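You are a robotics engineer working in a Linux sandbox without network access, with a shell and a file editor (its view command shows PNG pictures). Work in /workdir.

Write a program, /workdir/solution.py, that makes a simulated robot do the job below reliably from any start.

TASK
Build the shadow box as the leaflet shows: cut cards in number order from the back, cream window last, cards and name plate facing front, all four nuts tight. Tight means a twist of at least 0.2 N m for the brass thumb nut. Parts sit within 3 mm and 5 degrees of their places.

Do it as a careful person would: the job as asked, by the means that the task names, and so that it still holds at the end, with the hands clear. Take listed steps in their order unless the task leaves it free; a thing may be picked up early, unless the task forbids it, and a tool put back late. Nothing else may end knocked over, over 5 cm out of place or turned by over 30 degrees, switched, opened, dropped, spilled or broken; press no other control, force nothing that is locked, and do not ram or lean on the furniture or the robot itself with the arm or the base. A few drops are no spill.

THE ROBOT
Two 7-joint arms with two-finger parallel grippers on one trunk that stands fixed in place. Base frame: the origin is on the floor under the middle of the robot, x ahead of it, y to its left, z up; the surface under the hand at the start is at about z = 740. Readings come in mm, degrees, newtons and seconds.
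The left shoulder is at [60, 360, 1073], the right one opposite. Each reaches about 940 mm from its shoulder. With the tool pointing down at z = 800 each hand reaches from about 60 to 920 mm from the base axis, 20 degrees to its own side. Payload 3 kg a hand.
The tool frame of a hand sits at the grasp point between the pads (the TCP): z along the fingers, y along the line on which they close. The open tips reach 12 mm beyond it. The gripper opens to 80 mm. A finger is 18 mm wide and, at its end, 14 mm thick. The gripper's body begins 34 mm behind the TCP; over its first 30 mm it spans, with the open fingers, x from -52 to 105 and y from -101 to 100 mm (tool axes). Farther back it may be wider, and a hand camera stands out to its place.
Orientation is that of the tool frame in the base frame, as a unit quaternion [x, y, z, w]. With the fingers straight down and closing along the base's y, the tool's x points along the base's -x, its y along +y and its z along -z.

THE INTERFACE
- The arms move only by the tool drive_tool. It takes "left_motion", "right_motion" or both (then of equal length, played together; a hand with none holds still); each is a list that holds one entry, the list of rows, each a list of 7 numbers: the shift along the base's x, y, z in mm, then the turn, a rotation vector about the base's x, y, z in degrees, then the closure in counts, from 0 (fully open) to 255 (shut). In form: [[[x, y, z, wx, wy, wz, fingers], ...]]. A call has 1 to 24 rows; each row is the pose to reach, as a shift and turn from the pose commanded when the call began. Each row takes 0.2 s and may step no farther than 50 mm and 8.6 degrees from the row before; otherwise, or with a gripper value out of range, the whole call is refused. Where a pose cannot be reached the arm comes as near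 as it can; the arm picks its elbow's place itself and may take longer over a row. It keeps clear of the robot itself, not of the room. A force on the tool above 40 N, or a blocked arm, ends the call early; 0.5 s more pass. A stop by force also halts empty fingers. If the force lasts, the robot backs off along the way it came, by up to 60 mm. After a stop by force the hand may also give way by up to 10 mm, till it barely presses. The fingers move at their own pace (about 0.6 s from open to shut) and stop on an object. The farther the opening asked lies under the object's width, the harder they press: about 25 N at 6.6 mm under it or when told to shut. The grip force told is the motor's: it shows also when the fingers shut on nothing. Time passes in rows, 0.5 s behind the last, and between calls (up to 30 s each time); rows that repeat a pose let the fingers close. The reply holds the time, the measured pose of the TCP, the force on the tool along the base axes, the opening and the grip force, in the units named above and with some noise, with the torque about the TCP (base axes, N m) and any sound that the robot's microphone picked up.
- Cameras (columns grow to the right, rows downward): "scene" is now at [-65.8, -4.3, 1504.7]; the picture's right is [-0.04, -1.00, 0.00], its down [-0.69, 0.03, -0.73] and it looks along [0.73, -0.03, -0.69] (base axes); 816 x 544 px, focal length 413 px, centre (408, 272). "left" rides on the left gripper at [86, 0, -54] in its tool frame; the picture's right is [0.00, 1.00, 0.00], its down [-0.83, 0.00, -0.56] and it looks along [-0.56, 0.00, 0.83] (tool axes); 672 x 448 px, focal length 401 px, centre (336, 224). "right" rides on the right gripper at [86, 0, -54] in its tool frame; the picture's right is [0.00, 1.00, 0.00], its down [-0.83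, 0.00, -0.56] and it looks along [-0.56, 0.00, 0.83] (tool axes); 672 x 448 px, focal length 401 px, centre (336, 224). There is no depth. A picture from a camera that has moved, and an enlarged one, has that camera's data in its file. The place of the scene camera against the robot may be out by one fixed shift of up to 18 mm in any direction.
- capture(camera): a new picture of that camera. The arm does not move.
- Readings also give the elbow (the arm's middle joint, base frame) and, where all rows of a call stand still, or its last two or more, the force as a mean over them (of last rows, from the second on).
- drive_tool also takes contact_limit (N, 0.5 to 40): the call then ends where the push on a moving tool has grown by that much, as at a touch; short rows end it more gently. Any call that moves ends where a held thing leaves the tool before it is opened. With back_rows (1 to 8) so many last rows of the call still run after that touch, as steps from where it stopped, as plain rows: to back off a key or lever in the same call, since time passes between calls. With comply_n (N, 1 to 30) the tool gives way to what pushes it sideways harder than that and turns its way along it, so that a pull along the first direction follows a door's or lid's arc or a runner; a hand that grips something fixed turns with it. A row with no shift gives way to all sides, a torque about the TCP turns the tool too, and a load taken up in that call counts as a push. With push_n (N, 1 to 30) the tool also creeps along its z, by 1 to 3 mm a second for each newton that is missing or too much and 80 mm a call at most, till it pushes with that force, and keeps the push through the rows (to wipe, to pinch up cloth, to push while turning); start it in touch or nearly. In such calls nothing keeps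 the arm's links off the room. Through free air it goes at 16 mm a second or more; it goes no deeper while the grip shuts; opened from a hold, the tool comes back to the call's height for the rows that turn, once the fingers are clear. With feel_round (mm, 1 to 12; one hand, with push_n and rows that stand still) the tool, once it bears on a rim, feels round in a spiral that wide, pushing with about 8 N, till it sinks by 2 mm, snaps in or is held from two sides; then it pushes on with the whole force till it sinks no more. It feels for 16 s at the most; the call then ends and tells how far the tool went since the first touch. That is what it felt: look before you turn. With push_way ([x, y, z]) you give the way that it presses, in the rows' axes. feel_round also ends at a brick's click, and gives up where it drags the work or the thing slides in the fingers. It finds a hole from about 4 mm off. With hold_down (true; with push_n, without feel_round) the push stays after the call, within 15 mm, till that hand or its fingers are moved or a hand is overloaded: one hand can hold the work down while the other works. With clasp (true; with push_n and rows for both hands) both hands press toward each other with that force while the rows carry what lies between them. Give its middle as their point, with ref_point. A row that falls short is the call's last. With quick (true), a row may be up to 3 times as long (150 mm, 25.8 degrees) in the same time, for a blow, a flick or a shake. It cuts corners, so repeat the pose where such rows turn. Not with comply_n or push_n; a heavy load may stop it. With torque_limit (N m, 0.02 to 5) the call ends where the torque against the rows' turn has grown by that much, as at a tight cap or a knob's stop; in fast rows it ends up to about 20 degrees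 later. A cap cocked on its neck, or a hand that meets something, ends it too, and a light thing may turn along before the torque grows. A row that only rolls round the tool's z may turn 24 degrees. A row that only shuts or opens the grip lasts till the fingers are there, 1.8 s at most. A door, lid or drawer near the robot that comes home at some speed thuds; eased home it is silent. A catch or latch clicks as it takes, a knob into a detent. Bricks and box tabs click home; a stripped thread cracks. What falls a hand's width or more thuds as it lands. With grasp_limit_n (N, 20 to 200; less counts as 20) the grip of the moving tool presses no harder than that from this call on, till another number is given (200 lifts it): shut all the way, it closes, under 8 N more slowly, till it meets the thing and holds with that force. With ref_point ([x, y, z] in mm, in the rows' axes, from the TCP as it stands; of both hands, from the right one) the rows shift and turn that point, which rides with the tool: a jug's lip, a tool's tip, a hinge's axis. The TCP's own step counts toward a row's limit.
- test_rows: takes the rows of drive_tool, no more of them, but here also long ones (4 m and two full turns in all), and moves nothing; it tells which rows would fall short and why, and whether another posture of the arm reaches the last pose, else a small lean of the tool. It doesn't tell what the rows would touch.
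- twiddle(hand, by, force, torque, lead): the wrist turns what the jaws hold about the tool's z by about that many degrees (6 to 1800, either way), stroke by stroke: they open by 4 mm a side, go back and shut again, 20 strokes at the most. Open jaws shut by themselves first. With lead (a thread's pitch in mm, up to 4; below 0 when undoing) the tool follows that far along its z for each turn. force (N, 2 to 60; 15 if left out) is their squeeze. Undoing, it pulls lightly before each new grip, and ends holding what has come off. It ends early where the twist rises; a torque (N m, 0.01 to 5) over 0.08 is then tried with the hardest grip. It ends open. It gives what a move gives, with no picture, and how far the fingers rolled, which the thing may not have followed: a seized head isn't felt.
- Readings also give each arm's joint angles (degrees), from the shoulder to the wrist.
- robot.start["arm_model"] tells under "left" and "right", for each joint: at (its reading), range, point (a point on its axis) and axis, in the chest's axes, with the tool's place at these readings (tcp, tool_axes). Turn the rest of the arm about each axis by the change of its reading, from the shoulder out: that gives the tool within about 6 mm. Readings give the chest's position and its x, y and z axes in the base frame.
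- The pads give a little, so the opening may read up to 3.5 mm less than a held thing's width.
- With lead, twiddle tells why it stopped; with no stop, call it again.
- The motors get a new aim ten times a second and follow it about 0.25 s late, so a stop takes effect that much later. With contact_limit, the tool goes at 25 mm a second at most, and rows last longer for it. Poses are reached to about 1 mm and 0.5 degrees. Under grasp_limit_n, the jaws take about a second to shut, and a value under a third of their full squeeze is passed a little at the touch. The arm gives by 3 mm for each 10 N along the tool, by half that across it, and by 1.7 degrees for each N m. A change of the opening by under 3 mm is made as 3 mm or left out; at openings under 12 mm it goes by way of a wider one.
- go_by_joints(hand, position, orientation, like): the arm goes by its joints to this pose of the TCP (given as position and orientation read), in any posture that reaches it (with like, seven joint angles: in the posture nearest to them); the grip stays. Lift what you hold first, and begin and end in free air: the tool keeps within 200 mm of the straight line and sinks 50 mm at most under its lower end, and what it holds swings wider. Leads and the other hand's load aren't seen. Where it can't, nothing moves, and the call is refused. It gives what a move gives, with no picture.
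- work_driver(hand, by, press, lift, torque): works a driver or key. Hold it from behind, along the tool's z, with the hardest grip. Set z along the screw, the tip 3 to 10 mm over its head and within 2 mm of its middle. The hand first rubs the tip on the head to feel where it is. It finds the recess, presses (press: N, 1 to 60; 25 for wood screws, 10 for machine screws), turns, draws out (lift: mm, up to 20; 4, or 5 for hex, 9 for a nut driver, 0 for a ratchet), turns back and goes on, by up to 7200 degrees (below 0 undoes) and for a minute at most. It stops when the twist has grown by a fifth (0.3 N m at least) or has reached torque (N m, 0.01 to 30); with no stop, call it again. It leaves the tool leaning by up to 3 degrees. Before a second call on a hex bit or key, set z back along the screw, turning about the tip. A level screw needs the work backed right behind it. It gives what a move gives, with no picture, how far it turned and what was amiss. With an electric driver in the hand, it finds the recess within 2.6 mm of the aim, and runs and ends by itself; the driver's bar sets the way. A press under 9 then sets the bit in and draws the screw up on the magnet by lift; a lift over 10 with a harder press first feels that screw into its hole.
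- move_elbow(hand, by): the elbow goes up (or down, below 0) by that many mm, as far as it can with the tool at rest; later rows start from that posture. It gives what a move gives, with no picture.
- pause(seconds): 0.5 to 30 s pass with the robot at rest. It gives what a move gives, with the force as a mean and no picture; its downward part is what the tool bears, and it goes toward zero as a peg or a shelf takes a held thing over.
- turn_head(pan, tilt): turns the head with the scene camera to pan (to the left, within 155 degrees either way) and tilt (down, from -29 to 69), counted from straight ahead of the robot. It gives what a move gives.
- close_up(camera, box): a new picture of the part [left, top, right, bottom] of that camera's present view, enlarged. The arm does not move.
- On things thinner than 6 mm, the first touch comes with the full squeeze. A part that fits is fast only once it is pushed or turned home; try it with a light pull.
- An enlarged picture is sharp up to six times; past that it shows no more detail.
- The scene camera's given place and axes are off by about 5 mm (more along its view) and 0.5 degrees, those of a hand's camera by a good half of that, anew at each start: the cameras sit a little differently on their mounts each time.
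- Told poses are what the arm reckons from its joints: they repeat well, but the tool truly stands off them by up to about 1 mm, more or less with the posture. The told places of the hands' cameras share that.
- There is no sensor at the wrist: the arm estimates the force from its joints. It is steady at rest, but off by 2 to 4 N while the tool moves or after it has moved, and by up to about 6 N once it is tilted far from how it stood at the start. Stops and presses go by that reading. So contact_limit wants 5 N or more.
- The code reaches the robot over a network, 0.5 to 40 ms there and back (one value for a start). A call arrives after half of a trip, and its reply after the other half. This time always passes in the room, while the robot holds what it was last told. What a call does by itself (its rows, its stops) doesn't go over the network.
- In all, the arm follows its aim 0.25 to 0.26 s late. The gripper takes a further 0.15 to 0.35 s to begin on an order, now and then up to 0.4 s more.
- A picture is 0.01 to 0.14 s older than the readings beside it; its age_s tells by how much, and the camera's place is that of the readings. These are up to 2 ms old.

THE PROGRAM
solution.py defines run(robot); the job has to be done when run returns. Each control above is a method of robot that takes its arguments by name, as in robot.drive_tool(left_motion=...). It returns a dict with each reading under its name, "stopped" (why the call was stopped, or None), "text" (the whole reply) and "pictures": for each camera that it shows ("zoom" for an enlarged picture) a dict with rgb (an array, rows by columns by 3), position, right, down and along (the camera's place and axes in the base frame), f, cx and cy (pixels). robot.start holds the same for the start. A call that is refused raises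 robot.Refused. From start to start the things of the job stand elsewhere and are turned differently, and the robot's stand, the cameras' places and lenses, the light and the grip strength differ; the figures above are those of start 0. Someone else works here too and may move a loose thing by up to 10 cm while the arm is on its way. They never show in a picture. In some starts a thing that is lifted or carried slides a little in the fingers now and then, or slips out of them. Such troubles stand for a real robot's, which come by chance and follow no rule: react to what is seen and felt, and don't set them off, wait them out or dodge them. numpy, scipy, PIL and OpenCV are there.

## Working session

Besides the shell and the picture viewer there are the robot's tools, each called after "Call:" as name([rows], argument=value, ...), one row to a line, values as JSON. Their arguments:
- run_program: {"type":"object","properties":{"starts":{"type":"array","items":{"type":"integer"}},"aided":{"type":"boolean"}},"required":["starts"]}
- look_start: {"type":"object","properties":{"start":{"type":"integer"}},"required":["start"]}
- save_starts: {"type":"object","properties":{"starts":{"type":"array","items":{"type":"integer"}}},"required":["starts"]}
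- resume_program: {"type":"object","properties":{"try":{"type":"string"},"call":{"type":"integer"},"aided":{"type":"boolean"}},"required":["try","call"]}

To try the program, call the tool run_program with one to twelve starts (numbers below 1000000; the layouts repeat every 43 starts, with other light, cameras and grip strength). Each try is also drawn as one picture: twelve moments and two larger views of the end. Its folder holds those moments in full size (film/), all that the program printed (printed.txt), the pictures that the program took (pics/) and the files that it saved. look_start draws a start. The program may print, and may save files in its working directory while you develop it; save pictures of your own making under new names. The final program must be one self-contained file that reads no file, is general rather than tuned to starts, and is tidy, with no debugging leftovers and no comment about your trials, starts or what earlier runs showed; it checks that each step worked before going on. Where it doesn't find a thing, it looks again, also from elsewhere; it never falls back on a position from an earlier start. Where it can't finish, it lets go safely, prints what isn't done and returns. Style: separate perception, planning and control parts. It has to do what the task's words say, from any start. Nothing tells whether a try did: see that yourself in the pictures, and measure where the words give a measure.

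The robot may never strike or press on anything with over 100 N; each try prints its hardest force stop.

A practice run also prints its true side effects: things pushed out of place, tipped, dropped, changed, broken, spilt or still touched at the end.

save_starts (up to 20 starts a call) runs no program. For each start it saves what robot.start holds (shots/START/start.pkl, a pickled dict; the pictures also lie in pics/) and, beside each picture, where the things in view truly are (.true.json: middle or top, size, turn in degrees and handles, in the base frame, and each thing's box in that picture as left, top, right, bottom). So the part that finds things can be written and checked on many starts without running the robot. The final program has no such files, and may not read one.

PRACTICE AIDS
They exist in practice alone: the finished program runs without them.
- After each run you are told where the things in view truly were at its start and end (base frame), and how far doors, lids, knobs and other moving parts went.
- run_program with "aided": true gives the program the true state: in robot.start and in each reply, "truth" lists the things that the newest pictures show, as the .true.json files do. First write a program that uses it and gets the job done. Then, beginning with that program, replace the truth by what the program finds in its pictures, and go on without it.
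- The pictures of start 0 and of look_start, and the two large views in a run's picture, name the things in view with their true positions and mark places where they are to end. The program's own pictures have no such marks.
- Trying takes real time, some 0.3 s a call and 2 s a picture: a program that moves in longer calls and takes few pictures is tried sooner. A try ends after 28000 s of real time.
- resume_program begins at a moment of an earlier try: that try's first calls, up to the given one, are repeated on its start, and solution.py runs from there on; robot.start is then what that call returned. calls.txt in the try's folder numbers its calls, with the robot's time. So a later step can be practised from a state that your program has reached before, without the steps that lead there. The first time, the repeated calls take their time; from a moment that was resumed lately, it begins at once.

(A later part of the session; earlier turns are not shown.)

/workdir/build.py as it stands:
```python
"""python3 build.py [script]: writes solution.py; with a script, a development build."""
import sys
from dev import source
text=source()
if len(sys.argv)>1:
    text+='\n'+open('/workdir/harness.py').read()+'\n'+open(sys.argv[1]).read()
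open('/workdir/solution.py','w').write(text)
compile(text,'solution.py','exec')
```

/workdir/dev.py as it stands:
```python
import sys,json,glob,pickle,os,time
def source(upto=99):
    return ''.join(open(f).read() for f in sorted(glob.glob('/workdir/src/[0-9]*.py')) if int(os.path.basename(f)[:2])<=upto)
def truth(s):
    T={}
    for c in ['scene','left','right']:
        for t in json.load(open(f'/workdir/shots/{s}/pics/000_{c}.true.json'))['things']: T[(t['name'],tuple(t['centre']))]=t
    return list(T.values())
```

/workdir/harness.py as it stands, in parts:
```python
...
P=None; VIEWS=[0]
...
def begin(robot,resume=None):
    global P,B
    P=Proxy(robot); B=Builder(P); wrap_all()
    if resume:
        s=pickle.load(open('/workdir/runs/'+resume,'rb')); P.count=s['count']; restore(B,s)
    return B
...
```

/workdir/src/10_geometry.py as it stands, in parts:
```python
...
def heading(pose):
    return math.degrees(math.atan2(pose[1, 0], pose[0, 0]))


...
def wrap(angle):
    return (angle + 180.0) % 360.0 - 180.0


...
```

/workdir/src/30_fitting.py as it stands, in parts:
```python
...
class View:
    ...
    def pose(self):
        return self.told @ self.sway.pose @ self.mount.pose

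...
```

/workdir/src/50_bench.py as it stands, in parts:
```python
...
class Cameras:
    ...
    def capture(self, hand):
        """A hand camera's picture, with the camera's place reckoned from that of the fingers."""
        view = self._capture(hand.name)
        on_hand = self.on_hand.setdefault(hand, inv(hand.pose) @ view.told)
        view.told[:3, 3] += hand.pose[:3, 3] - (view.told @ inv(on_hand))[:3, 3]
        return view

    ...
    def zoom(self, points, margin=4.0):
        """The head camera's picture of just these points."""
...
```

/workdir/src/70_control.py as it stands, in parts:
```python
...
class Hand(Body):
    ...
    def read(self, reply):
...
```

```bash
cd /workdir; grep turned runs/024_start26/printed.txt | head -20 | cut -c1-120; python3 - <<'EOF'
import cv2,glob,numpy as np
fs=sorted(glob.glob('runs/024_start26/pics/*zoom.png'))[-13:]
rows=[cv2.resize(cv2.imread(f)[70:130,180:500],None,fx=3,fy=1,interpolation=cv2.INTER_CUBIC) for f in fs]
cv2.imwrite('/tmp/a.png',np.vstack(rows))
EOF
grep -l "gripper_force: 2[45]" runs/*/printed.txt
```

```text
[420 t=711] -200 {} turned 159.9 [ 574.3 -280.7  896.5] [-0.17, 0.07, -0.11] 39.8 0.1
[421 t=713] 0 {} turned -0.2 [ 574.  -280.9  895.6] [-0.23, 0.07, -0.11] 24.8 32.8
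[422 t=714] 0 {} turned 0.0 [ 574.  -280.9  895.6] [-0.23, 0.02, 0.04] 24.8 32.8
[424 t=714] 2 {} turned 2.0 [ 574.  -280.9  895.6] [-0.11, 0.02, 0.04] 25.0 32.6
[426 t=715] 2 {} turned 2.0 [ 574.  -280.8  895.6] [-0.23, 0.36, 0.09] 25.0 33.1
[428 t=716] 2 {} turned 1.7 [ 574.1 -280.7  895.6] [-0.09, 0.18, 0.17] 25.0 33.3
[430 t=717] 2 {} turned 2.4 [ 574.1 -280.6  895.6] [-0.04, 0.3, -0.02] 25.0 33.2
[432 t=719] 40 {} turned 39.8 [ 574.2 -280.7  895.5] [0.12, 0.2, 0.07] 24.8 32.6
[434 t=720] 2 {} turned 2.0 [ 574.3 -280.7  895.5] [0.04, 0.26, 0.06] 25.0 33.0
[436 t=721] 2 {} turned 2.1 [ 574.3 -280.7  895.5] [0.06, 0.34, 0.05] 25.0 32.9
[438 t=722] 2 {} turned 2.2 [ 574.3 -280.7  895.5] [0.09, 0.12, 0.07] 25.0 32.8
[440 t=725] 120 {} turned 120.3 [ 574.  -281.   895.2] [-0.1, 0.08, -0.14] 24.7 33.2
[442 t=726] 2 {} turned 2.0 [ 573.9 -281.2  895.3] [-0.08, 0.07, 0.01] 24.7 33.0
[444 t=727] 2 {} turned 1.7 [ 573.9 -281.2  895.4] [-0.11, 0.12, 0.09] 24.8 33.0
[446 t=728] 2 {} turned 1.7 [ 573.9 -281.2  895.5] [-0.01, 0.11, 0.13] 24.8 32.8
[448 t=730] 0 {} turned 0.5 [ 573.9 -281.2  895.3] [-0.05, 0.13, -0.13] 38.9 0.3
[449 t=731] 0 {} turned 0.0 [ 573.9 -281.2  895.3] [-0.05, 0.15, -0.21] 24.8 33.6
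[450 t=732] 0 {} turned 0.0 [ 573.9 -281.2  895.3] [-0.09, 0.16, -0.11] 24.8 33.2
[451 t=733] 12 {'torque_limit': 0.25} turned 0.7 [ 573.9 -281.1  895.3] [-0.14, 0.32, -0.07] 24.8 32.6
[452 t=734] 0 {} turned -0.0 [ 573.9 -281.1  895.4] [-0.11, 0.36, -0.03] 38.9 0.1
runs/006_start0/printed.txt
```

View /tmp/a.png

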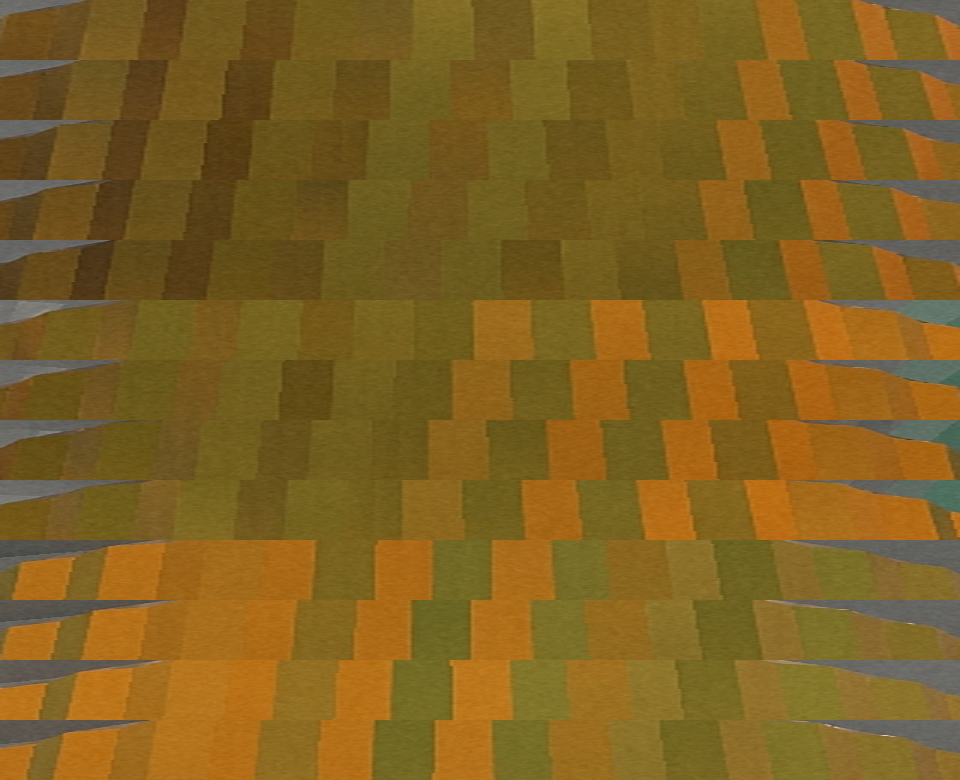

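```bash
cd /workdir; cat > d6.py <<'EOF'
def run(robot):
    b=begin(robot,'021_start26/mark_tight.pkl'); a=b.arms; h=a.right
    R=robot
    def roll(d,c,n=10,**k):
        r=R.drive_tool(right_motion=[[[0,0,0,0,0,-d*(i+1)/n,c] for i in range(n)]],**k); h0=heading(h.pose); h.read(r)
        return r,round(wrap(h0-heading(h.pose)),1)
    c=int(255*(1-39/80))
    def home():
        d=wrap(heading(h.pose)-10)
        if abs(d)>3: roll(d,c,max(1,math.ceil(abs(d)/22)))
        roll(4,c,1)
    roll(-140,c)
    for speed,n in ((2,8),(8,6),(23,5)):
        for grip in (c,255):
            t=0.15 if grip==c else 0.35; out=[]
            for i in range(7):
                if grip==255: roll(0,c,1)
                if heading(h.pose)<-20: home()
                if grip==255: roll(0,255,1); roll(0,255,2)
                r,d=roll(speed*n,grip,n,torque_limit=t)
                out.append((round(t,2),'stop' if r['stopped'] else 'free',d,r['right_moment'][2]))
                t+= (0.04 if grip==c else 0.06)*(1 if r['stopped'] else -1); t=max(t,0.03)
            print(speed,grip,out,flush=True)
            roll(0,c,1)
    r=R.capture(camera='scene'); print([ (t['centre'],t['yaw']) for t in r['truth'] if 'base' in t['name']])
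EOF
python3 build.py d6.py
```

```text
(no output)
```

Call:
resume_program(try="021_start26", call=419, aided=true)

```text
start 26: the program ran to its end; ended at 916 s after 169 calls; force stops 0; side effects: none; picture: runs/025_start26/film.png
truly, at the start (base frame, mm): shadow box base middle [664.0, -204.0, 814.0], turned -171.0 degrees; grooved side middle [665.0, -28.0, 808.0], turned 90.0 degrees; grooved side middle [665.0, -569.0, 814.0], turned -90.0 degrees; blue cut card middle [737.0, 87.0, 807.0], turned -90.0 degrees; yellow cut card middle [572.0, 87.0, 807.0], turned -90.0 degrees; purple cut card middle [667.0, 87.0, 807.0], turned -90.0 degrees; teal cut card middle [785.0, 87.0, 807.0], turned -90.0 degrees; beige cut card middle [620.0, 87.0, 807.0], turned -90.0 degrees; brown cut card middle [714.0, 87.0, 807.0], turned -90.0 degrees; red cut card middle [549.0, 87.0, 807.0], turned -90.0 degrees; white cut card middle [643.0, 87.0, 807.0], turned -90.0 degrees; pink cut card middle [761.0, 87.0, 807.0], turned -90.0 degrees; green cut card middle [596.0, 87.0, 808.0], turned -90.0 degrees; cream window card middle [690.0, 87.0, 808.0], turned -90.0 degrees; clear top plate middle [713.0, -438.0, 784.0], turned -90.0 degrees; brass name plate middle [560.0, -438.0, 769.0], turned -90.0 degrees
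truly, at the end (base frame, mm): shadow box base middle [505.0, -192.0, 814.0], turned -91.0 degrees; grooved side middle [514.0, -108.0, 818.0], turned 89.0 degrees; grooved side middle [512.0, -276.0, 818.0], turned -91.0 degrees; blue cut card middle [568.0, -193.0, 817.0], turned -91.0 degrees; yellow cut card middle [557.0, -192.0, 817.0], turned -91.0 degrees; purple cut card middle [546.0, -191.0, 817.0], turned -91.0 degrees; teal cut card middle [535.0, -191.0, 817.0], turned -91.0 degrees; beige cut card middle [524.0, -191.0, 817.0], turned -91.0 degrees; brown cut card middle [513.0, -191.0, 817.0], turned -90.0 degrees; red cut card middle [502.0, -191.0, 817.0], turned -91.0 degrees; white cut card middle [491.0, -191.0, 817.0], turned -91.0 degrees; pink cut card middle [480.0, -191.0, 817.0], turned -91.0 degrees; green cut card middle [469.0, -190.0, 817.0], turned -91.0 degrees; cream window card middle [458.0, -191.0, 817.0], turned -91.0 degrees; clear top plate middle [513.0, -191.0, 888.0], turned -91.0 degrees; brass name plate middle [429.0, -191.0, 766.0], turned -91.0 degrees
2 130 [(0.15, 'free', 16.2, 0.0), (0.11, 'free', 15.8, -0.01), (0.07, 'free', 15.8, -0.13), (0.03, 'stop', 4.9, -0.11), (0.07, 'stop', 3.3, -0.08), (0.11, 'stop', 5.9, 0.02), (0.15, 'free', 16.1, -0.12)]
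2 255 [(0.35, 'stop', 11.1, -0.21), (0.41, 'free', 15.5, 0.12), (0.35, 'stop', 14.6, -0.16), (0.41, 'free', 15.6, 0.1), (0.35, 'free', 15.8, 0.17), (0.29, 'free', 15.8, 0.07), (0.23, 'stop', 1.0, -0.11)]
8 130 [(0.15, 'free', 48.3, -0.07), (0.11, 'free', 48.3, -0.17), (0.07, 'stop', 39.4, -0.05), (0.11, 'free', 48.3, -0.08), (0.07, 'stop', 30.3, -0.06), (0.11, 'free', 48.3, -0.07), (0.07, 'stop', 16.6, -0.07)]
8 255 [(0.35, 'stop', 15.1, 0.04), (0.41, 'free', 47.4, 0.08), (0.35, 'free', 47.8, 0.07), (0.29, 'stop', 9.3, -0.3), (0.35, 'stop', 26.6, -0.05), (0.41, 'free', 47.8, -0.05), (0.35, 'stop', 14.3, -0.25)]
23 130 [(0.15, 'free', 115.3, -0.11), (0.11, 'free', 115.3, -0.03), (0.07, 'stop', 34.0, 0.08), (0.11, 'free', 115.7, 0.0), (0.07, 'stop', 37.2, -0.02), (0.11, 'stop', 35.9, -0.17), (0.15, 'free', 115.6, 0.03)]
23 255 [(0.35, 'stop', 82.7, 0.02), (0.41, 'free', 115.0, 0.01), (0.35, 'stop', 12.5, 0.05), (0.41, 'free', 114.3, 0.35), (0.35, 'free', 115.0, 0.04), (0.29, 'stop', 41.1, -0.1), (0.35, 'stop', 34.8, -0.11)]
[([505.0, -192.0, 814.0], -91.0)]
```

```bash
cd /workdir; cat > solution.py <<'EOF'
def run(robot):
    row=[[[0,0,0,0,0,0,255]]*8]
    r=robot.drive_tool(left_motion=row,right_motion=row)
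    print('grip',r['left_gripper_force'],r['right_gripper_force'])
    r=robot.drive_tool(left_motion=row,right_motion=row,grasp_limit_n=200)
    print('grip',r['left_gripper_force'],r['right_gripper_force'])
EOF
```

```text
(no output)
```

Call:
run_program(starts=[0,1,2,3,4,5,6,7,8,9,10,11])

```text
start 0: the program ran to its end; ended at 5 s after 2 calls; force stops 0; side effects: none; picture: runs/026_start0/film.png
truly, at the start (base frame, mm): shadow box base middle [723.0, 22.0, 814.0], turned -170.0 degrees; grooved side middle [715.0, 172.0, 808.0], turned 90.0 degrees; grooved side middle [715.0, -369.0, 814.0], turned -90.0 degrees; blue cut card middle [787.0, 287.0, 807.0], turned -90.0 degrees; yellow cut card middle [622.0, 287.0, 807.0], turned -90.0 degrees; purple cut card middle [717.0, 287.0, 807.0], turned -90.0 degrees; teal cut card middle [835.0, 287.0, 807.0], turned -90.0 degrees; beige cut card middle [670.0, 287.0, 807.0], turned -90.0 degrees; brown cut card middle [764.0, 287.0, 807.0], turned -90.0 degrees; red cut card middle [599.0, 287.0, 807.0], turned -90.0 degrees; white cut card middle [693.0, 287.0, 807.0], turned -90.0 degrees; pink cut card middle [811.0, 287.0, 807.0], turned -90.0 degrees; green cut card middle [646.0, 287.0, 808.0], turned -90.0 degrees; cream window card middle [740.0, 287.0, 808.0], turned -90.0 degrees; clear top plate middle [763.0, -238.0, 784.0], turned -90.0 degrees; brass name plate middle [610.0, -238.0, 769.0], turned -90.0 degrees
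truly, at the end (base frame, mm): shadow box base middle [723.0, 22.0, 814.0], turned -170.0 degrees; grooved side middle [715.0, 172.0, 808.0], turned 90.0 degrees; grooved side middle [715.0, -369.0, 814.0], turned -90.0 degrees; blue cut card middle [787.0, 287.0, 807.0], turned -90.0 degrees; yellow cut card middle [622.0, 287.0, 807.0], turned -90.0 degrees; purple cut card middle [717.0, 287.0, 807.0], turned -90.0 degrees; teal cut card middle [835.0, 287.0, 807.0], turned -90.0 degrees; beige cut card middle [670.0, 287.0, 807.0], turned -90.0 degrees; brown cut card middle [764.0, 287.0, 807.0], turned -90.0 degrees; red cut card middle [599.0, 287.0, 807.0], turned -90.0 degrees; white cut card middle [693.0, 287.0, 807.0], turned -90.0 degrees; pink cut card middle [811.0, 287.0, 807.0], turned -90.0 degrees; green cut card middle [646.0, 287.0, 808.0], turned -90.0 degrees; cream window card middle [740.0, 287.0, 808.0], turned -90.0 degrees; clear top plate middle [763.0, -238.0, 784.0], turned -90.0 degrees; brass name plate middle [610.0, -238.0, 769.0], turned -90.0 degrees
grip 19.4 19.6
grip 19.7 19.2

start 1: the program ran to its end; ended at 5 s after 2 calls; force stops 0; side effects: none; picture: runs/026_start1/film.png
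truly, at the start (base frame, mm): shadow box base middle [654.0, -135.0, 814.0], turned -98.0 degrees; grooved side middle [665.0, 22.0, 808.0], turned 90.0 degrees; grooved side middle [665.0, -519.0, 814.0], turned -90.0 degrees; blue cut card middle [737.0, 137.0, 807.0], turned -90.0 degrees; yellow cut card middle [572.0, 137.0, 807.0], turned -90.0 degrees; purple cut card middle [667.0, 137.0, 807.0], turned -90.0 degrees; teal cut card middle [785.0, 137.0, 807.0], turned -90.0 degrees; beige cut card middle [620.0, 137.0, 807.0], turned -90.0 degrees; brown cut card middle [714.0, 137.0, 807.0], turned -90.0 degrees; red cut card middle [549.0, 137.0, 807.0], turned -90.0 degrees; white cut card middle [643.0, 137.0, 807.0], turned -90.0 degrees; pink cut card middle [761.0, 137.0, 807.0], turned -90.0 degrees; green cut card middle [596.0, 137.0, 808.0], turned -90.0 degrees; cream window card middle [690.0, 137.0, 808.0], turned -90.0 degrees; clear top plate middle [713.0, -388.0, 784.0], turned -90.0 degrees; brass name plate middle [560.0, -388.0, 769.0], turned -90.0 degrees
truly, at the end (base frame, mm): shadow box base middle [654.0, -135.0, 814.0], turned -98.0 degrees; grooved side middle [665.0, 22.0, 808.0], turned 90.0 degrees; grooved side middle [665.0, -519.0, 814.0], turned -90.0 degrees; blue cut card middle [737.0, 137.0, 807.0], turned -90.0 degrees; yellow cut card middle [572.0, 137.0, 807.0], turned -90.0 degrees; purple cut card middle [667.0, 137.0, 807.0], turned -90.0 degrees; teal cut card middle [785.0, 137.0, 807.0], turned -90.0 degrees; beige cut card middle [620.0, 137.0, 807.0], turned -90.0 degrees; brown cut card middle [714.0, 137.0, 807.0], turned -90.0 degrees; red cut card middle [549.0, 137.0, 807.0], turned -90.0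 degrees; white cut card middle [643.0, 137.0, 807.0], turned -90.0 degrees; pink cut card middle [761.0, 137.0, 807.0], turned -90.0 degrees; green cut card middle [596.0, 137.0, 808.0], turned -90.0 degrees; cream window card middle [690.0, 137.0, 808.0], turned -90.0 degrees; clear top plate middle [713.0, -388.0, 784.0], turned -90.0 degrees; brass name plate middle [560.0, -388.0, 769.0], turned -90.0 degrees
grip 25.5 25.9
grip 25.6 25.6

start 2: the program ran to its end; ended at 5 s after 2 calls; force stops 0; side effects: none; picture: runs/026_start2/film.png
truly, at the start (base frame, mm): shadow box base middle [719.0, 9.0, 814.0], turned -92.0 degrees; grooved side middle [715.0, 172.0, 808.0], turned 90.0 degrees; grooved side middle [714.0, -374.0, 814.0], turned -89.0 degrees; blue cut card middle [787.0, 287.0, 807.0], turned -90.0 degrees; yellow cut card middle [622.0, 287.0, 807.0], turned -90.0 degrees; purple cut card middle [717.0, 287.0, 807.0], turned -90.0 degrees; teal cut card middle [835.0, 287.0, 807.0], turned -90.0 degrees; beige cut card middle [670.0, 287.0, 807.0], turned -90.0 degrees; brown cut card middle [764.0, 287.0, 807.0], turned -90.0 degrees; red cut card middle [599.0, 287.0, 807.0], turned -90.0 degrees; white cut card middle [693.0, 287.0, 807.0], turned -90.0 degrees; pink cut card middle [811.0, 287.0, 807.0], turned -90.0 degrees; green cut card middle [646.0, 287.0, 808.0], turned -90.0 degrees; cream window card middle [740.0, 287.0, 808.0], turned -90.0 degrees; clear top plate middle [759.0, -242.0, 784.0], turned -89.0 degrees; brass name plate middle [606.0, -245.0, 769.0], turned -89.0 degrees
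truly, at the end (base frame, mm): shadow box base middle [719.0, 9.0, 814.0], turned -92.0 degrees; grooved side middle [715.0, 172.0, 808.0], turned 90.0 degrees; grooved side middle [714.0, -374.0, 814.0], turned -89.0 degrees; blue cut card middle [787.0, 287.0, 807.0], turned -90.0 degrees; yellow cut card middle [622.0, 287.0, 807.0], turned -90.0 degrees; purple cut card middle [717.0, 287.0, 807.0], turned -90.0 degrees; teal cut card middle [835.0, 287.0, 807.0], turned -90.0 degrees; beige cut card middle [670.0, 287.0, 807.0], turned -90.0 degrees; brown cut card middle [764.0, 287.0, 807.0], turned -90.0 degrees; red cut card middle [599.0, 287.0, 807.0], turned -90.0 degrees; white cut card middle [693.0, 287.0, 807.0], turned -90.0 degrees; pink cut card middle [811.0, 287.0, 807.0], turned -90.0 degrees; green cut card middle [646.0, 287.0, 808.0], turned -90.0 degrees; cream window card middle [740.0, 287.0, 808.0], turned -90.0 degrees; clear top plate middle [759.0, -242.0, 784.0], turned -89.0 degrees; brass name plate middle [606.0, -245.0, 769.0], turned -89.0 degrees
grip 16.3 16.9
grip 16.9 17.2

start 3: the program ran to its end; ended at 5 s after 2 calls; force stops 0; side effects: none; picture: runs/026_start3/film.png
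truly, at the start (base frame, mm): shadow box base middle [760.0, -83.0, 814.0], turned -89.0 degrees; grooved side middle [765.0, 72.0, 808.0], turned 90.0 degrees; grooved side middle [765.0, -469.0, 814.0], turned -90.0 degrees; blue cut card middle [837.0, 187.0, 807.0], turned -90.0 degrees; yellow cut card middle [672.0, 187.0, 807.0], turned -90.0 degrees; purple cut card middle [767.0, 187.0, 807.0], turned -90.0 degrees; teal cut card middle [885.0, 187.0, 807.0], turned -90.0 degrees; beige cut card middle [720.0, 187.0, 807.0], turned -90.0 degrees; brown cut card middle [814.0, 187.0, 807.0], turned -90.0 degrees; red cut card middle [649.0, 187.0, 807.0], turned -90.0 degrees; white cut card middle [743.0, 187.0, 807.0], turned -90.0 degrees; pink cut card middle [861.0, 187.0, 807.0], turned -90.0 degrees; green cut card middle [696.0, 187.0, 808.0], turned -90.0 degrees; cream window card middle [790.0, 187.0, 808.0], turned -90.0 degrees; clear top plate middle [813.0, -338.0, 784.0], turned -90.0 degrees; brass name plate middle [660.0, -338.0, 769.0], turned -90.0 degrees
truly, at the end (base frame, mm): shadow box base middle [760.0, -83.0, 814.0], turned -89.0 degrees; grooved side middle [765.0, 72.0, 808.0], turned 90.0 degrees; grooved side middle [765.0, -469.0, 814.0], turned -90.0 degrees; blue cut card middle [837.0, 187.0, 807.0], turned -90.0 degrees; yellow cut card middle [672.0, 187.0, 807.0], turned -90.0 degrees; purple cut card middle [767.0, 187.0, 807.0], turned -90.0 degrees; teal cut card middle [885.0, 187.0, 807.0], turned -90.0 degrees; beige cut card middle [720.0, 187.0, 807.0], turned -90.0 degrees; brown cut card middle [814.0, 187.0, 807.0], turned -90.0 degrees; red cut card middle [649.0, 187.0, 807.0], turned -90.0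 degrees; white cut card middle [743.0, 187.0, 807.0], turned -90.0 degrees; pink cut card middle [861.0, 187.0, 807.0], turned -90.0 degrees; green cut card middle [696.0, 187.0, 808.0], turned -90.0 degrees; cream window card middle [790.0, 187.0, 808.0], turned -90.0 degrees; clear top plate middle [813.0, -338.0, 784.0], turned -90.0 degrees; brass name plate middle [660.0, -338.0, 769.0], turned -90.0 degrees
grip 22.7 21.0
grip 23.3 21.6

start 4: the program ran to its end; ended at 5 s after 2 calls; force stops 0; side effects: none; picture: runs/026_start4/film.png
truly, at the start (base frame, mm): shadow box base middle [611.0, -90.0, 814.0], turned 6.0 degrees; grooved side middle [665.0, 72.0, 808.0], turned 90.0 degrees; grooved side middle [665.0, -469.0, 814.0], turned -90.0 degrees; blue cut card middle [737.0, 187.0, 807.0], turned -90.0 degrees; yellow cut card middle [572.0, 187.0, 807.0], turned -90.0 degrees; purple cut card middle [667.0, 187.0, 807.0], turned -90.0 degrees; teal cut card middle [785.0, 187.0, 807.0], turned -90.0 degrees; beige cut card middle [620.0, 187.0, 807.0], turned -90.0 degrees; brown cut card middle [714.0, 187.0, 807.0], turned -90.0 degrees; red cut card middle [549.0, 187.0, 807.0], turned -90.0 degrees; white cut card middle [643.0, 187.0, 807.0], turned -90.0 degrees; pink cut card middle [761.0, 187.0, 807.0], turned -90.0 degrees; green cut card middle [596.0, 187.0, 808.0], turned -90.0 degrees; cream window card middle [690.0, 187.0, 808.0], turned -90.0 degrees; clear top plate middle [713.0, -338.0, 784.0], turned -90.0 degrees; brass name plate middle [560.0, -338.0, 769.0], turned -90.0 degrees
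truly, at the end (base frame, mm): shadow box base middle [611.0, -90.0, 814.0], turned 6.0 degrees; grooved side middle [665.0, 72.0, 808.0], turned 90.0 degrees; grooved side middle [665.0, -469.0, 814.0], turned -90.0 degrees; blue cut card middle [737.0, 187.0, 807.0], turned -90.0 degrees; yellow cut card middle [572.0, 187.0, 807.0], turned -90.0 degrees; purple cut card middle [667.0, 187.0, 807.0], turned -90.0 degrees; teal cut card middle [785.0, 187.0, 807.0], turned -90.0 degrees; beige cut card middle [620.0, 187.0, 807.0], turned -90.0 degrees; brown cut card middle [714.0, 187.0, 807.0], turned -90.0 degrees; red cut card middle [549.0, 187.0, 807.0], turned -90.0 degrees; white cut card middle [643.0, 187.0, 807.0], turned -90.0 degrees; pink cut card middle [761.0, 187.0, 807.0], turned -90.0 degrees; green cut card middle [596.0, 187.0, 808.0], turned -90.0 degrees; cream window card middle [690.0, 187.0, 808.0], turned -90.0 degrees; clear top plate middle [713.0, -338.0, 784.0], turned -90.0 degrees; brass name plate middle [560.0, -338.0, 769.0], turned -90.0 degrees
grip 15.5 11.1
grip 15.8 12.1

start 5: the program ran to its end; ended at 5 s after 2 calls; force stops 0; side effects: none; picture: runs/026_start5/film.png
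truly, at the start (base frame, mm): shadow box base middle [738.0, -18.0, 814.0], turned 5.0 degrees; grooved side middle [765.0, 122.0, 808.0], turned 90.0 degrees; grooved side middle [765.0, -419.0, 814.0], turned -90.0 degrees; blue cut card middle [837.0, 237.0, 807.0], turned -90.0 degrees; yellow cut card middle [672.0, 237.0, 807.0], turned -90.0 degrees; purple cut card middle [767.0, 237.0, 807.0], turned -90.0 degrees; teal cut card middle [885.0, 237.0, 807.0], turned -90.0 degrees; beige cut card middle [720.0, 237.0, 807.0], turned -90.0 degrees; brown cut card middle [814.0, 237.0, 807.0], turned -90.0 degrees; red cut card middle [649.0, 237.0, 807.0], turned -90.0 degrees; white cut card middle [743.0, 237.0, 807.0], turned -90.0 degrees; pink cut card middle [861.0, 237.0, 807.0], turned -90.0 degrees; green cut card middle [696.0, 237.0, 808.0], turned -90.0 degrees; cream window card middle [790.0, 237.0, 808.0], turned -90.0 degrees; clear top plate middle [813.0, -288.0, 784.0], turned -90.0 degrees; brass name plate middle [660.0, -288.0, 769.0], turned -90.0 degrees
truly, at the end (base frame, mm): shadow box base middle [738.0, -18.0, 814.0], turned 5.0 degrees; grooved side middle [765.0, 122.0, 808.0], turned 90.0 degrees; grooved side middle [765.0, -419.0, 814.0], turned -90.0 degrees; blue cut card middle [837.0, 237.0, 807.0], turned -90.0 degrees; yellow cut card middle [672.0, 237.0, 807.0], turned -90.0 degrees; purple cut card middle [767.0, 237.0, 807.0], turned -90.0 degrees; teal cut card middle [885.0, 237.0, 807.0], turned -90.0 degrees; beige cut card middle [720.0, 237.0, 807.0], turned -90.0 degrees; brown cut card middle [814.0, 237.0, 807.0], turned -90.0 degrees; red cut card middle [649.0, 237.0, 807.0], turned -90.0 degrees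; white cut card middle [743.0, 237.0, 807.0], turned -90.0 degrees; pink cut card middle [861.0, 237.0, 807.0], turned -90.0 degrees; green cut card middle [696.0, 237.0, 808.0], turned -90.0 degrees; cream window card middle [790.0, 237.0, 808.0], turned -90.0 degrees; clear top plate middle [813.0, -288.0, 784.0], turned -90.0 degrees; brass name plate middle [660.0, -288.0, 769.0], turned -90.0 degrees
grip 28.6 23.4
grip 28.9 24.1

start 6: the program ran to its end; ended at 5 s after 2 calls; force stops 0; side effects: none; picture: runs/026_start6/film.png
truly, at the start (base frame, mm): shadow box base middle [677.0, -104.0, 814.0], turned -89.0 degrees; grooved side middle [665.0, 72.0, 808.0], turned 90.0 degrees; grooved side middle [665.0, -469.0, 814.0], turned -90.0 degrees; blue cut card middle [737.0, 187.0, 807.0], turned -90.0 degrees; yellow cut card middle [572.0, 187.0, 807.0], turned -90.0 degrees; purple cut card middle [667.0, 187.0, 807.0], turned -90.0 degrees; teal cut card middle [785.0, 187.0, 807.0], turned -90.0 degrees; beige cut card middle [620.0, 187.0, 807.0], turned -90.0 degrees; brown cut card middle [714.0, 187.0, 807.0], turned -90.0 degrees; red cut card middle [549.0, 187.0, 807.0], turned -90.0 degrees; white cut card middle [643.0, 187.0, 807.0], turned -90.0 degrees; pink cut card middle [761.0, 187.0, 807.0], turned -90.0 degrees; green cut card middle [596.0, 187.0, 808.0], turned -90.0 degrees; cream window card middle [690.0, 187.0, 808.0], turned -90.0 degrees; clear top plate middle [713.0, -338.0, 784.0], turned -90.0 degrees; brass name plate middle [560.0, -338.0, 769.0], turned -90.0 degrees
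truly, at the end (base frame, mm): shadow box base middle [677.0, -104.0, 814.0], turned -89.0 degrees; grooved side middle [665.0, 72.0, 808.0], turned 90.0 degrees; grooved side middle [665.0, -469.0, 814.0], turned -90.0 degrees; blue cut card middle [737.0, 187.0, 807.0], turned -90.0 degrees; yellow cut card middle [572.0, 187.0, 807.0], turned -90.0 degrees; purple cut card middle [667.0, 187.0, 807.0], turned -90.0 degrees; teal cut card middle [785.0, 187.0, 807.0], turned -90.0 degrees; beige cut card middle [620.0, 187.0, 807.0], turned -90.0 degrees; brown cut card middle [714.0, 187.0, 807.0], turned -90.0 degrees; red cut card middle [549.0, 187.0, 807.0], turned -90.0 degrees; white cut card middle [643.0, 187.0, 807.0], turned -90.0 degrees; pink cut card middle [761.0, 187.0, 807.0], turned -90.0 degrees; green cut card middle [596.0, 187.0, 808.0], turned -90.0 degrees; cream window card middle [690.0, 187.0, 808.0], turned -90.0 degrees; clear top plate middle [713.0, -338.0, 784.0], turned -90.0 degrees; brass name plate middle [560.0, -338.0, 769.0], turned -90.0 degrees
grip 20.9 21.1
grip 20.6 20.6

start 7: the program ran to its end; ended at 5 s after 2 calls; force stops 0; side effects: none; picture: runs/026_start7/film.png
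truly, at the start (base frame, mm): shadow box base middle [665.0, -193.0, 814.0], turned -85.0 degrees; grooved side middle [665.0, -28.0, 808.0], turned 90.0 degrees; grooved side middle [665.0, -569.0, 814.0], turned -90.0 degrees; blue cut card middle [737.0, 87.0, 807.0], turned -90.0 degrees; yellow cut card middle [572.0, 87.0, 807.0], turned -90.0 degrees; purple cut card middle [667.0, 87.0, 807.0], turned -90.0 degrees; teal cut card middle [785.0, 87.0, 807.0], turned -90.0 degrees; beige cut card middle [620.0, 87.0, 807.0], turned -90.0 degrees; brown cut card middle [714.0, 87.0, 807.0], turned -90.0 degrees; red cut card middle [549.0, 87.0, 807.0], turned -90.0 degrees; white cut card middle [643.0, 87.0, 807.0], turned -90.0 degrees; pink cut card middle [761.0, 87.0, 807.0], turned -90.0 degrees; green cut card middle [596.0, 87.0, 808.0], turned -90.0 degrees; cream window card middle [690.0, 87.0, 808.0], turned -90.0 degrees; clear top plate middle [713.0, -438.0, 784.0], turned -90.0 degrees; brass name plate middle [560.0, -438.0, 769.0], turned -90.0 degrees
truly, at the end (base frame, mm): shadow box base middle [665.0, -193.0, 814.0], turned -85.0 degrees; grooved side middle [665.0, -28.0, 808.0], turned 90.0 degrees; grooved side middle [665.0, -569.0, 814.0], turned -90.0 degrees; blue cut card middle [737.0, 87.0, 807.0], turned -90.0 degrees; yellow cut card middle [572.0, 87.0, 807.0], turned -90.0 degrees; purple cut card middle [667.0, 87.0, 807.0], turned -90.0 degrees; teal cut card middle [785.0, 87.0, 807.0], turned -90.0 degrees; beige cut card middle [620.0, 87.0, 807.0], turned -90.0 degrees; brown cut card middle [714.0, 87.0, 807.0], turned -90.0 degrees; red cut card middle [549.0, 87.0, 807.0], turned -90.0 degrees; white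 cut card middle [643.0, 87.0, 807.0], turned -90.0 degrees; pink cut card middle [761.0, 87.0, 807.0], turned -90.0 degrees; green cut card middle [596.0, 87.0, 808.0], turned -90.0 degrees; cream window card middle [690.0, 87.0, 808.0], turned -90.0 degrees; clear top plate middle [713.0, -438.0, 784.0], turned -90.0 degrees; brass name plate middle [560.0, -438.0, 769.0], turned -90.0 degrees
grip 27.8 28.0
grip 27.7 27.6

start 8: the program ran to its end; ended at 5 s after 2 calls; force stops 0; side effects: none; picture: runs/026_start8/film.png
truly, at the start (base frame, mm): shadow box base middle [727.0, -148.0, 814.0], turned -84.0 degrees; grooved side middle [715.0, 22.0, 808.0], turned 90.0 degrees; grooved side middle [715.0, -519.0, 814.0], turned -90.0 degrees; blue cut card middle [787.0, 137.0, 807.0], turned -90.0 degrees; yellow cut card middle [622.0, 137.0, 807.0], turned -90.0 degrees; purple cut card middle [717.0, 137.0, 807.0], turned -90.0 degrees; teal cut card middle [835.0, 137.0, 807.0], turned -90.0 degrees; beige cut card middle [670.0, 137.0, 807.0], turned -90.0 degrees; brown cut card middle [764.0, 137.0, 807.0], turned -90.0 degrees; red cut card middle [599.0, 137.0, 807.0], turned -90.0 degrees; white cut card middle [693.0, 137.0, 807.0], turned -90.0 degrees; pink cut card middle [811.0, 137.0, 807.0], turned -90.0 degrees; green cut card middle [646.0, 137.0, 808.0], turned -90.0 degrees; cream window card middle [740.0, 137.0, 808.0], turned -90.0 degrees; clear top plate middle [763.0, -388.0, 784.0], turned -90.0 degrees; brass name plate middle [610.0, -388.0, 769.0], turned -90.0 degrees
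truly, at the end (base frame, mm): shadow box base middle [727.0, -148.0, 814.0], turned -84.0 degrees; grooved side middle [715.0, 22.0, 808.0], turned 90.0 degrees; grooved side middle [715.0, -519.0, 814.0], turned -90.0 degrees; blue cut card middle [787.0, 137.0, 807.0], turned -90.0 degrees; yellow cut card middle [622.0, 137.0, 807.0], turned -90.0 degrees; purple cut card middle [717.0, 137.0, 807.0], turned -90.0 degrees; teal cut card middle [835.0, 137.0, 807.0], turned -90.0 degrees; beige cut card middle [670.0, 137.0, 807.0], turned -90.0 degrees; brown cut card middle [764.0, 137.0, 807.0], turned -90.0 degrees; red cut card middle [599.0, 137.0, 807.0], turned -90.0 degrees; white cut card middle [693.0, 137.0, 807.0], turned -90.0 degrees; pink cut card middle [811.0, 137.0, 807.0], turned -90.0 degrees; green cut card middle [646.0, 137.0, 808.0], turned -90.0 degrees; cream window card middle [740.0, 137.0, 808.0], turned -90.0 degrees; clear top plate middle [763.0, -388.0, 784.0], turned -90.0 degrees; brass name plate middle [610.0, -388.0, 769.0], turned -90.0 degrees
grip 16.6 13.6
grip 16.7 12.8

start 9: the program ran to its end; ended at 5 s after 2 calls; force stops 0; side effects: none; picture: runs/026_start9/film.png
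truly, at the start (base frame, mm): shadow box base middle [732.0, -112.0, 814.0], turned 2.0 degrees; grooved side middle [715.0, 22.0, 808.0], turned 90.0 degrees; grooved side middle [711.0, -515.0, 814.0], turned -90.0 degrees; blue cut card middle [787.0, 137.0, 807.0], turned -90.0 degrees; yellow cut card middle [622.0, 137.0, 807.0], turned -90.0 degrees; purple cut card middle [717.0, 137.0, 807.0], turned -90.0 degrees; teal cut card middle [835.0, 137.0, 807.0], turned -90.0 degrees; beige cut card middle [670.0, 137.0, 807.0], turned -90.0 degrees; brown cut card middle [764.0, 137.0, 807.0], turned -90.0 degrees; red cut card middle [599.0, 137.0, 807.0], turned -90.0 degrees; white cut card middle [693.0, 137.0, 807.0], turned -90.0 degrees; pink cut card middle [811.0, 137.0, 807.0], turned -90.0 degrees; green cut card middle [646.0, 137.0, 808.0], turned -90.0 degrees; cream window card middle [740.0, 137.0, 808.0], turned -90.0 degrees; clear top plate middle [759.0, -384.0, 784.0], turned -90.0 degrees; brass name plate middle [606.0, -384.0, 769.0], turned -90.0 degrees
truly, at the end (base frame, mm): shadow box base middle [732.0, -112.0, 814.0], turned 2.0 degrees; grooved side middle [715.0, 22.0, 808.0], turned 90.0 degrees; grooved side middle [711.0, -515.0, 814.0], turned -90.0 degrees; blue cut card middle [787.0, 137.0, 807.0], turned -90.0 degrees; yellow cut card middle [622.0, 137.0, 807.0], turned -90.0 degrees; purple cut card middle [717.0, 137.0, 807.0], turned -90.0 degrees; teal cut card middle [835.0, 137.0, 807.0], turned -90.0 degrees; beige cut card middle [670.0, 137.0, 807.0], turned -90.0 degrees; brown cut card middle [764.0, 137.0, 807.0], turned -90.0 degrees; red cut card middle [599.0, 137.0, 807.0], turned -90.0 degrees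; white cut card middle [693.0, 137.0, 807.0], turned -90.0 degrees; pink cut card middle [811.0, 137.0, 807.0], turned -90.0 degrees; green cut card middle [646.0, 137.0, 808.0], turned -90.0 degrees; cream window card middle [740.0, 137.0, 808.0], turned -90.0 degrees; clear top plate middle [759.0, -384.0, 784.0], turned -90.0 degrees; brass name plate middle [606.0, -384.0, 769.0], turned -90.0 degrees
grip 23.3 23.2
grip 23.3 23.4

start 10: the program ran to its end; ended at 6 s after 2 calls; force stops 0; side effects: none; picture: runs/026_start10/film.png
truly, at the start (base frame, mm): shadow box base middle [713.0, -42.0, 814.0], turned 84.0 degrees; grooved side middle [765.0, 122.0, 808.0], turned 90.0 degrees; grooved side middle [765.0, -419.0, 814.0], turned -90.0 degrees; blue cut card middle [837.0, 237.0, 807.0], turned -90.0 degrees; yellow cut card middle [672.0, 237.0, 807.0], turned -90.0 degrees; purple cut card middle [767.0, 237.0, 807.0], turned -90.0 degrees; teal cut card middle [885.0, 237.0, 807.0], turned -90.0 degrees; beige cut card middle [720.0, 237.0, 807.0], turned -90.0 degrees; brown cut card middle [814.0, 237.0, 807.0], turned -90.0 degrees; red cut card middle [649.0, 237.0, 807.0], turned -90.0 degrees; white cut card middle [743.0, 237.0, 807.0], turned -90.0 degrees; pink cut card middle [861.0, 237.0, 807.0], turned -90.0 degrees; green cut card middle [696.0, 237.0, 808.0], turned -90.0 degrees; cream window card middle [790.0, 237.0, 808.0], turned -90.0 degrees; clear top plate middle [813.0, -288.0, 784.0], turned -90.0 degrees; brass name plate middle [660.0, -288.0, 769.0], turned -90.0 degrees
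truly, at the end (base frame, mm): shadow box base middle [713.0, -42.0, 814.0], turned 84.0 degrees; grooved side middle [765.0, 122.0, 808.0], turned 90.0 degrees; grooved side middle [765.0, -419.0, 814.0], turned -90.0 degrees; blue cut card middle [837.0, 237.0, 807.0], turned -90.0 degrees; yellow cut card middle [672.0, 237.0, 807.0], turned -90.0 degrees; purple cut card middle [767.0, 237.0, 807.0], turned -90.0 degrees; teal cut card middle [885.0, 237.0, 807.0], turned -90.0 degrees; beige cut card middle [720.0, 237.0, 807.0], turned -90.0 degrees; brown cut card middle [814.0, 237.0, 807.0], turned -90.0 degrees; red cut card middle [649.0, 237.0, 807.0], turned -90.0 degrees; white cut card middle [743.0, 237.0, 807.0], turned -90.0 degrees; pink cut card middle [861.0, 237.0, 807.0], turned -90.0 degrees; green cut card middle [696.0, 237.0, 808.0], turned -90.0 degrees; cream window card middle [790.0, 237.0, 808.0], turned -90.0 degrees; clear top plate middle [813.0, -288.0, 784.0], turned -90.0 degrees; brass name plate middle [660.0, -288.0, 769.0], turned -90.0 degrees
grip 21.8 21.3
grip 21.7 21.3

start 11: the program ran to its end; ended at 5 s after 2 calls; force stops 0; side effects: none; picture: runs/026_start11/film.png
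truly, at the start (base frame, mm): shadow box base middle [763.0, -103.0, 814.0], turned -88.0 degrees; grooved side middle [765.0, 72.0, 808.0], turned 90.0 degrees; grooved side middle [762.0, -474.0, 814.0], turned -91.0 degrees; blue cut card middle [837.0, 187.0, 807.0], turned -90.0 degrees; yellow cut card middle [672.0, 187.0, 807.0], turned -90.0 degrees; purple cut card middle [767.0, 187.0, 807.0], turned -90.0 degrees; teal cut card middle [885.0, 187.0, 807.0], turned -90.0 degrees; beige cut card middle [720.0, 187.0, 807.0], turned -90.0 degrees; brown cut card middle [814.0, 187.0, 807.0], turned -90.0 degrees; red cut card middle [649.0, 187.0, 807.0], turned -90.0 degrees; white cut card middle [743.0, 187.0, 807.0], turned -90.0 degrees; pink cut card middle [861.0, 187.0, 807.0], turned -90.0 degrees; green cut card middle [696.0, 187.0, 808.0], turned -90.0 degrees; cream window card middle [790.0, 187.0, 808.0], turned -90.0 degrees; clear top plate middle [811.0, -343.0, 784.0], turned -91.0 degrees; brass name plate middle [658.0, -342.0, 769.0], turned -91.0 degrees
truly, at the end (base frame, mm): shadow box base middle [763.0, -103.0, 814.0], turned -88.0 degrees; grooved side middle [765.0, 72.0, 808.0], turned 90.0 degrees; grooved side middle [762.0, -474.0, 814.0], turned -91.0 degrees; blue cut card middle [837.0, 187.0, 807.0], turned -90.0 degrees; yellow cut card middle [672.0, 187.0, 807.0], turned -90.0 degrees; purple cut card middle [767.0, 187.0, 807.0], turned -90.0 degrees; teal cut card middle [885.0, 187.0, 807.0], turned -90.0 degrees; beige cut card middle [720.0, 187.0, 807.0], turned -90.0 degrees; brown cut card middle [814.0, 187.0, 807.0], turned -90.0 degrees; red cut card middle [649.0, 187.0, 807.0], turned -90.0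 degrees; white cut card middle [743.0, 187.0, 807.0], turned -90.0 degrees; pink cut card middle [861.0, 187.0, 807.0], turned -90.0 degrees; green cut card middle [696.0, 187.0, 808.0], turned -90.0 degrees; cream window card middle [790.0, 187.0, 808.0], turned -90.0 degrees; clear top plate middle [811.0, -343.0, 784.0], turned -91.0 degrees; brass name plate middle [658.0, -342.0, 769.0], turned -91.0 degrees
grip 19.3 19.6
grip 20.1 19.7
```

```bash
cd /workdir; cat > d6.py <<'EOF'
def run(robot):
    b=begin(robot,'021_start26/mark_tight.pkl'); a=b.arms; h=a.right
    R=robot
    def go(z=0,d=0,c=255,n=1,hold=0,**k):
        rows=[[0,0,z*(i+1)/n,0,0,-d*(i+1)/n,c] for i in range(n)]
        r=R.drive_tool(right_motion=[rows+rows[-1:]*hold],**k); h0=heading(h.pose); h.read(r)
        return r,round(wrap(h0-heading(h.pose)),1)
    def show(tag,r): print(tag,h.pose[:3,3],r['right_ft_force'],r['right_moment'],r['right_gripper_width'],r['right_gripper_force'],r['stopped'],flush=True)
    c=int(255*(1-39/80))
    r,_=go(0,0,255,2); r,_=go(0,0,255,2); r,_=go(0,0,c,2)
    go(0,-140,c,8)
    for lim in (200,20):
        r,_=go(0,0,255,2,grasp_limit_n=lim); r,_=go(0,0,255,3); show(f'grip {lim}',r)
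        for i in range(7):
            r,_=go(-1.5,0,255); show('   push',r)
        go(0,0,c,2); r,_=go(10.5,0,c); show('back',r)
    go(0,0,c,1,grasp_limit_n=200)
    # tips on the top face
    go(12,0,c,2); t=int(255*(1-17/80)); r,_=go(0,0,t,3); show('over',r)
    r,_=go(-8,0,t,4,contact_limit=6); show('touch',r)
    r,_=go(0,0,t,8,push_n=28); show('press',r)
    lim=0.3; out=[]
    for i in range(7):
        r,d=go(0,16,t,4,torque_limit=lim); show(f'roll {lim:.2f} {d}',r)
        lim+=0.05 if r['stopped'] else -0.05
        go(10,0,t,1); go(-10,0,t,2)
    P.close_up(camera='right',box=[256,310,424,422])
    go(20,0,t,2)
EOF
python3 build.py d6.py
```

```text
(no output)
```

Call:
resume_program(try="021_start26", call=419, aided=true)

```text
start 26: the program ran to its end; ended at 763 s after 54 calls; force stops 0; side effects: none; picture: runs/027_start26/film.png
truly, at the start (base frame, mm): shadow box base middle [664.0, -204.0, 814.0], turned -171.0 degrees; grooved side middle [665.0, -28.0, 808.0], turned 90.0 degrees; grooved side middle [665.0, -569.0, 814.0], turned -90.0 degrees; blue cut card middle [737.0, 87.0, 807.0], turned -90.0 degrees; yellow cut card middle [572.0, 87.0, 807.0], turned -90.0 degrees; purple cut card middle [667.0, 87.0, 807.0], turned -90.0 degrees; teal cut card middle [785.0, 87.0, 807.0], turned -90.0 degrees; beige cut card middle [620.0, 87.0, 807.0], turned -90.0 degrees; brown cut card middle [714.0, 87.0, 807.0], turned -90.0 degrees; red cut card middle [549.0, 87.0, 807.0], turned -90.0 degrees; white cut card middle [643.0, 87.0, 807.0], turned -90.0 degrees; pink cut card middle [761.0, 87.0, 807.0], turned -90.0 degrees; green cut card middle [596.0, 87.0, 808.0], turned -90.0 degrees; cream window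 card middle [690.0, 87.0, 808.0], turned -90.0 degrees; clear top plate middle [713.0, -438.0, 784.0], turned -90.0 degrees; brass name plate middle [560.0, -438.0, 769.0], turned -90.0 degrees
truly, at the end (base frame, mm): shadow box base middle [505.0, -193.0, 814.0], turned -90.0 degrees; grooved side middle [514.0, -109.0, 818.0], turned 90.0 degrees; grooved side middle [513.0, -277.0, 818.0], turned -90.0 degrees; blue cut card middle [568.0, -195.0, 817.0], turned -90.0 degrees; yellow cut card middle [557.0, -194.0, 817.0], turned -90.0 degrees; purple cut card middle [546.0, -194.0, 817.0], turned -90.0 degrees; teal cut card middle [535.0, -193.0, 817.0], turned -90.0 degrees; beige cut card middle [524.0, -193.0, 817.0], turned -90.0 degrees; brown cut card middle [513.0, -194.0, 817.0], turned -90.0 degrees; red cut card middle [502.0, -192.0, 817.0], turned -90.0 degrees; white cut card middle [492.0, -193.0, 817.0], turned -90.0 degrees; pink cut card middle [480.0, -193.0, 817.0], turned -90.0 degrees; green cut card middle [470.0, -193.0, 817.0], turned -90.0 degrees; cream window card middle [459.0, -193.0, 817.0], turned -90.0 degrees; clear top plate middle [514.0, -193.0, 888.0], turned -90.0 degrees; brass name plate middle [429.0, -193.0, 766.0], turned -90.0 degrees
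2.8 None
   push [ 573.7 -280.7  895.7] [-0.8, 0.2, 8.9] [-0.08, 0.46, -0.1] 24.8 32.7 None
   push [ 573.7 -280.7  895.7] [-2.9, 0.0, 13.6] [-0.12, 0.44, -0.13] 24.8 32.9 None
   push [ 573.8 -280.7  895.5] [-3.3, -0.1, 15.3] [-0.1, 0.45, -0.13] 24.8 33.0 None
   push [ 574.6 -280.7  894.2] [-2.5, -0.5, 15.1] [-0.06, 0.36, -0.24] 24.8 32.8 None
   push [ 575.  -280.6  892.2] [-3.5, -1.7, 15.2] [0.12, 0.23, -0.16] 24.8 32.8 None
back [ 573.8 -281.   895.6] [1.3, 0.0, -1.4] [-0.11, 0.26, -0.13] 38.9 0.0 None
grip 20 [ 573.8 -280.6  896.1] [0.3, -0.2, -0.3] [0.08, 0.08, -0.06] 25.0 19.9 None
   push [ 573.8 -280.6  896.1] [-0.6, -0.7, 1.9] [-0.02, 0.06, -0.15] 25.0 19.9 None
   push [ 573.8 -280.6  896.1] [-2.0, -0.8, 6.4] [0.06, 0.09, -0.15] 25.0 19.5 None
   push [ 573.9 -280.6  895.9] [-2.9, -0.8, 8.5] [0.04, 0.08, -0.15] 25.0 19.7 None
   push [ 574.3 -280.6  894.1] [-3.3, -0.7, 9.2] [-0.05, 0.07, -0.14] 25.2 19.9 None
   push [ 574.7 -280.6  892.8] [-1.6, 0.2, 9.7] [-0.25, 0.25, -0.1] 25.0 19.6 None
   push [ 574.8 -280.6  892.4] [0.4, 2.4, 9.9] [-0.18, 0.23, -0.04] 25.0 19.6 None
   push [ 574.9 -280.7  891. ] [0.2, 1.6, 11.2] [-0.09, 0.26, -0.09] 25.0 19.3 None
back [ 573.7 -281.3  896.1] [0.4, 0.4, -0.4] [-0.07, 0.08, -0.06] 39.1 0.1 None
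over [ 574.  -280.6  907.5] [0.7, -0.3, -1.3] [0.16, 0.18, -0.17] 16.9 0.0 None
touch [ 574.2 -280.7  903.2] [1.6, 1.0, -0.4] [-0.2, 0.31, 0.02] 16.9 0.0 stopped in row 4 (right hand): the force on the tool changed by as much as was asked; the commanded pose now lies on the row's line, as far along as the tool got
press [ 574.6 -280.6  902.9] [-7.8, -1.5, 28.6] [-0.08, 0.26, 0.02] 16.9 0.0 None
roll 0.30 15.8 [ 576.2 -280.5  903. ] [-3.5, -0.3, 26.7] [-0.15, 0.31, 0.02] 16.9 0.1 None
roll 0.25 15.7 [ 576.6 -281.4  902.9] [-0.1, -1.7, 24.6] [-0.24, 0.31, 0.1] 17.5 1.1 None
roll 0.20 15.8 [ 576.6 -281.6  903. ] [0.6, -1.2, 25.4] [-0.23, 0.18, 0.05] 17.6 2.0 None
roll 0.15 1.6 [ 576.6 -280.9  902.9] [2.7, 1.0, 1.2] [-0.22, 0.16, -0.07] 16.9 0.1 stopped in row 2 (right hand): the torque grew by the amount asked; the commanded pose is now the measured one
roll 0.20 16.2 [ 576.2 -281.6  903.1] [0.8, -0.2, 1.6] [-0.07, 0.24, -0.09] 16.9 0.0 None
roll 0.15 16.0 [ 576.4 -281.3  902.9] [2.0, 0.9, 0.8] [-0.2, 0.35, -0.13] 16.9 0.0 None
roll 0.10 3.8 [ 576.4 -281.8  903. ] [1.2, 0.1, 0.7] [-0.09, 0.22, -0.04] 16.9 0.1 stopped in row 3 (right hand): the torque grew by the amount asked; the commanded pose is now the measured one
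```

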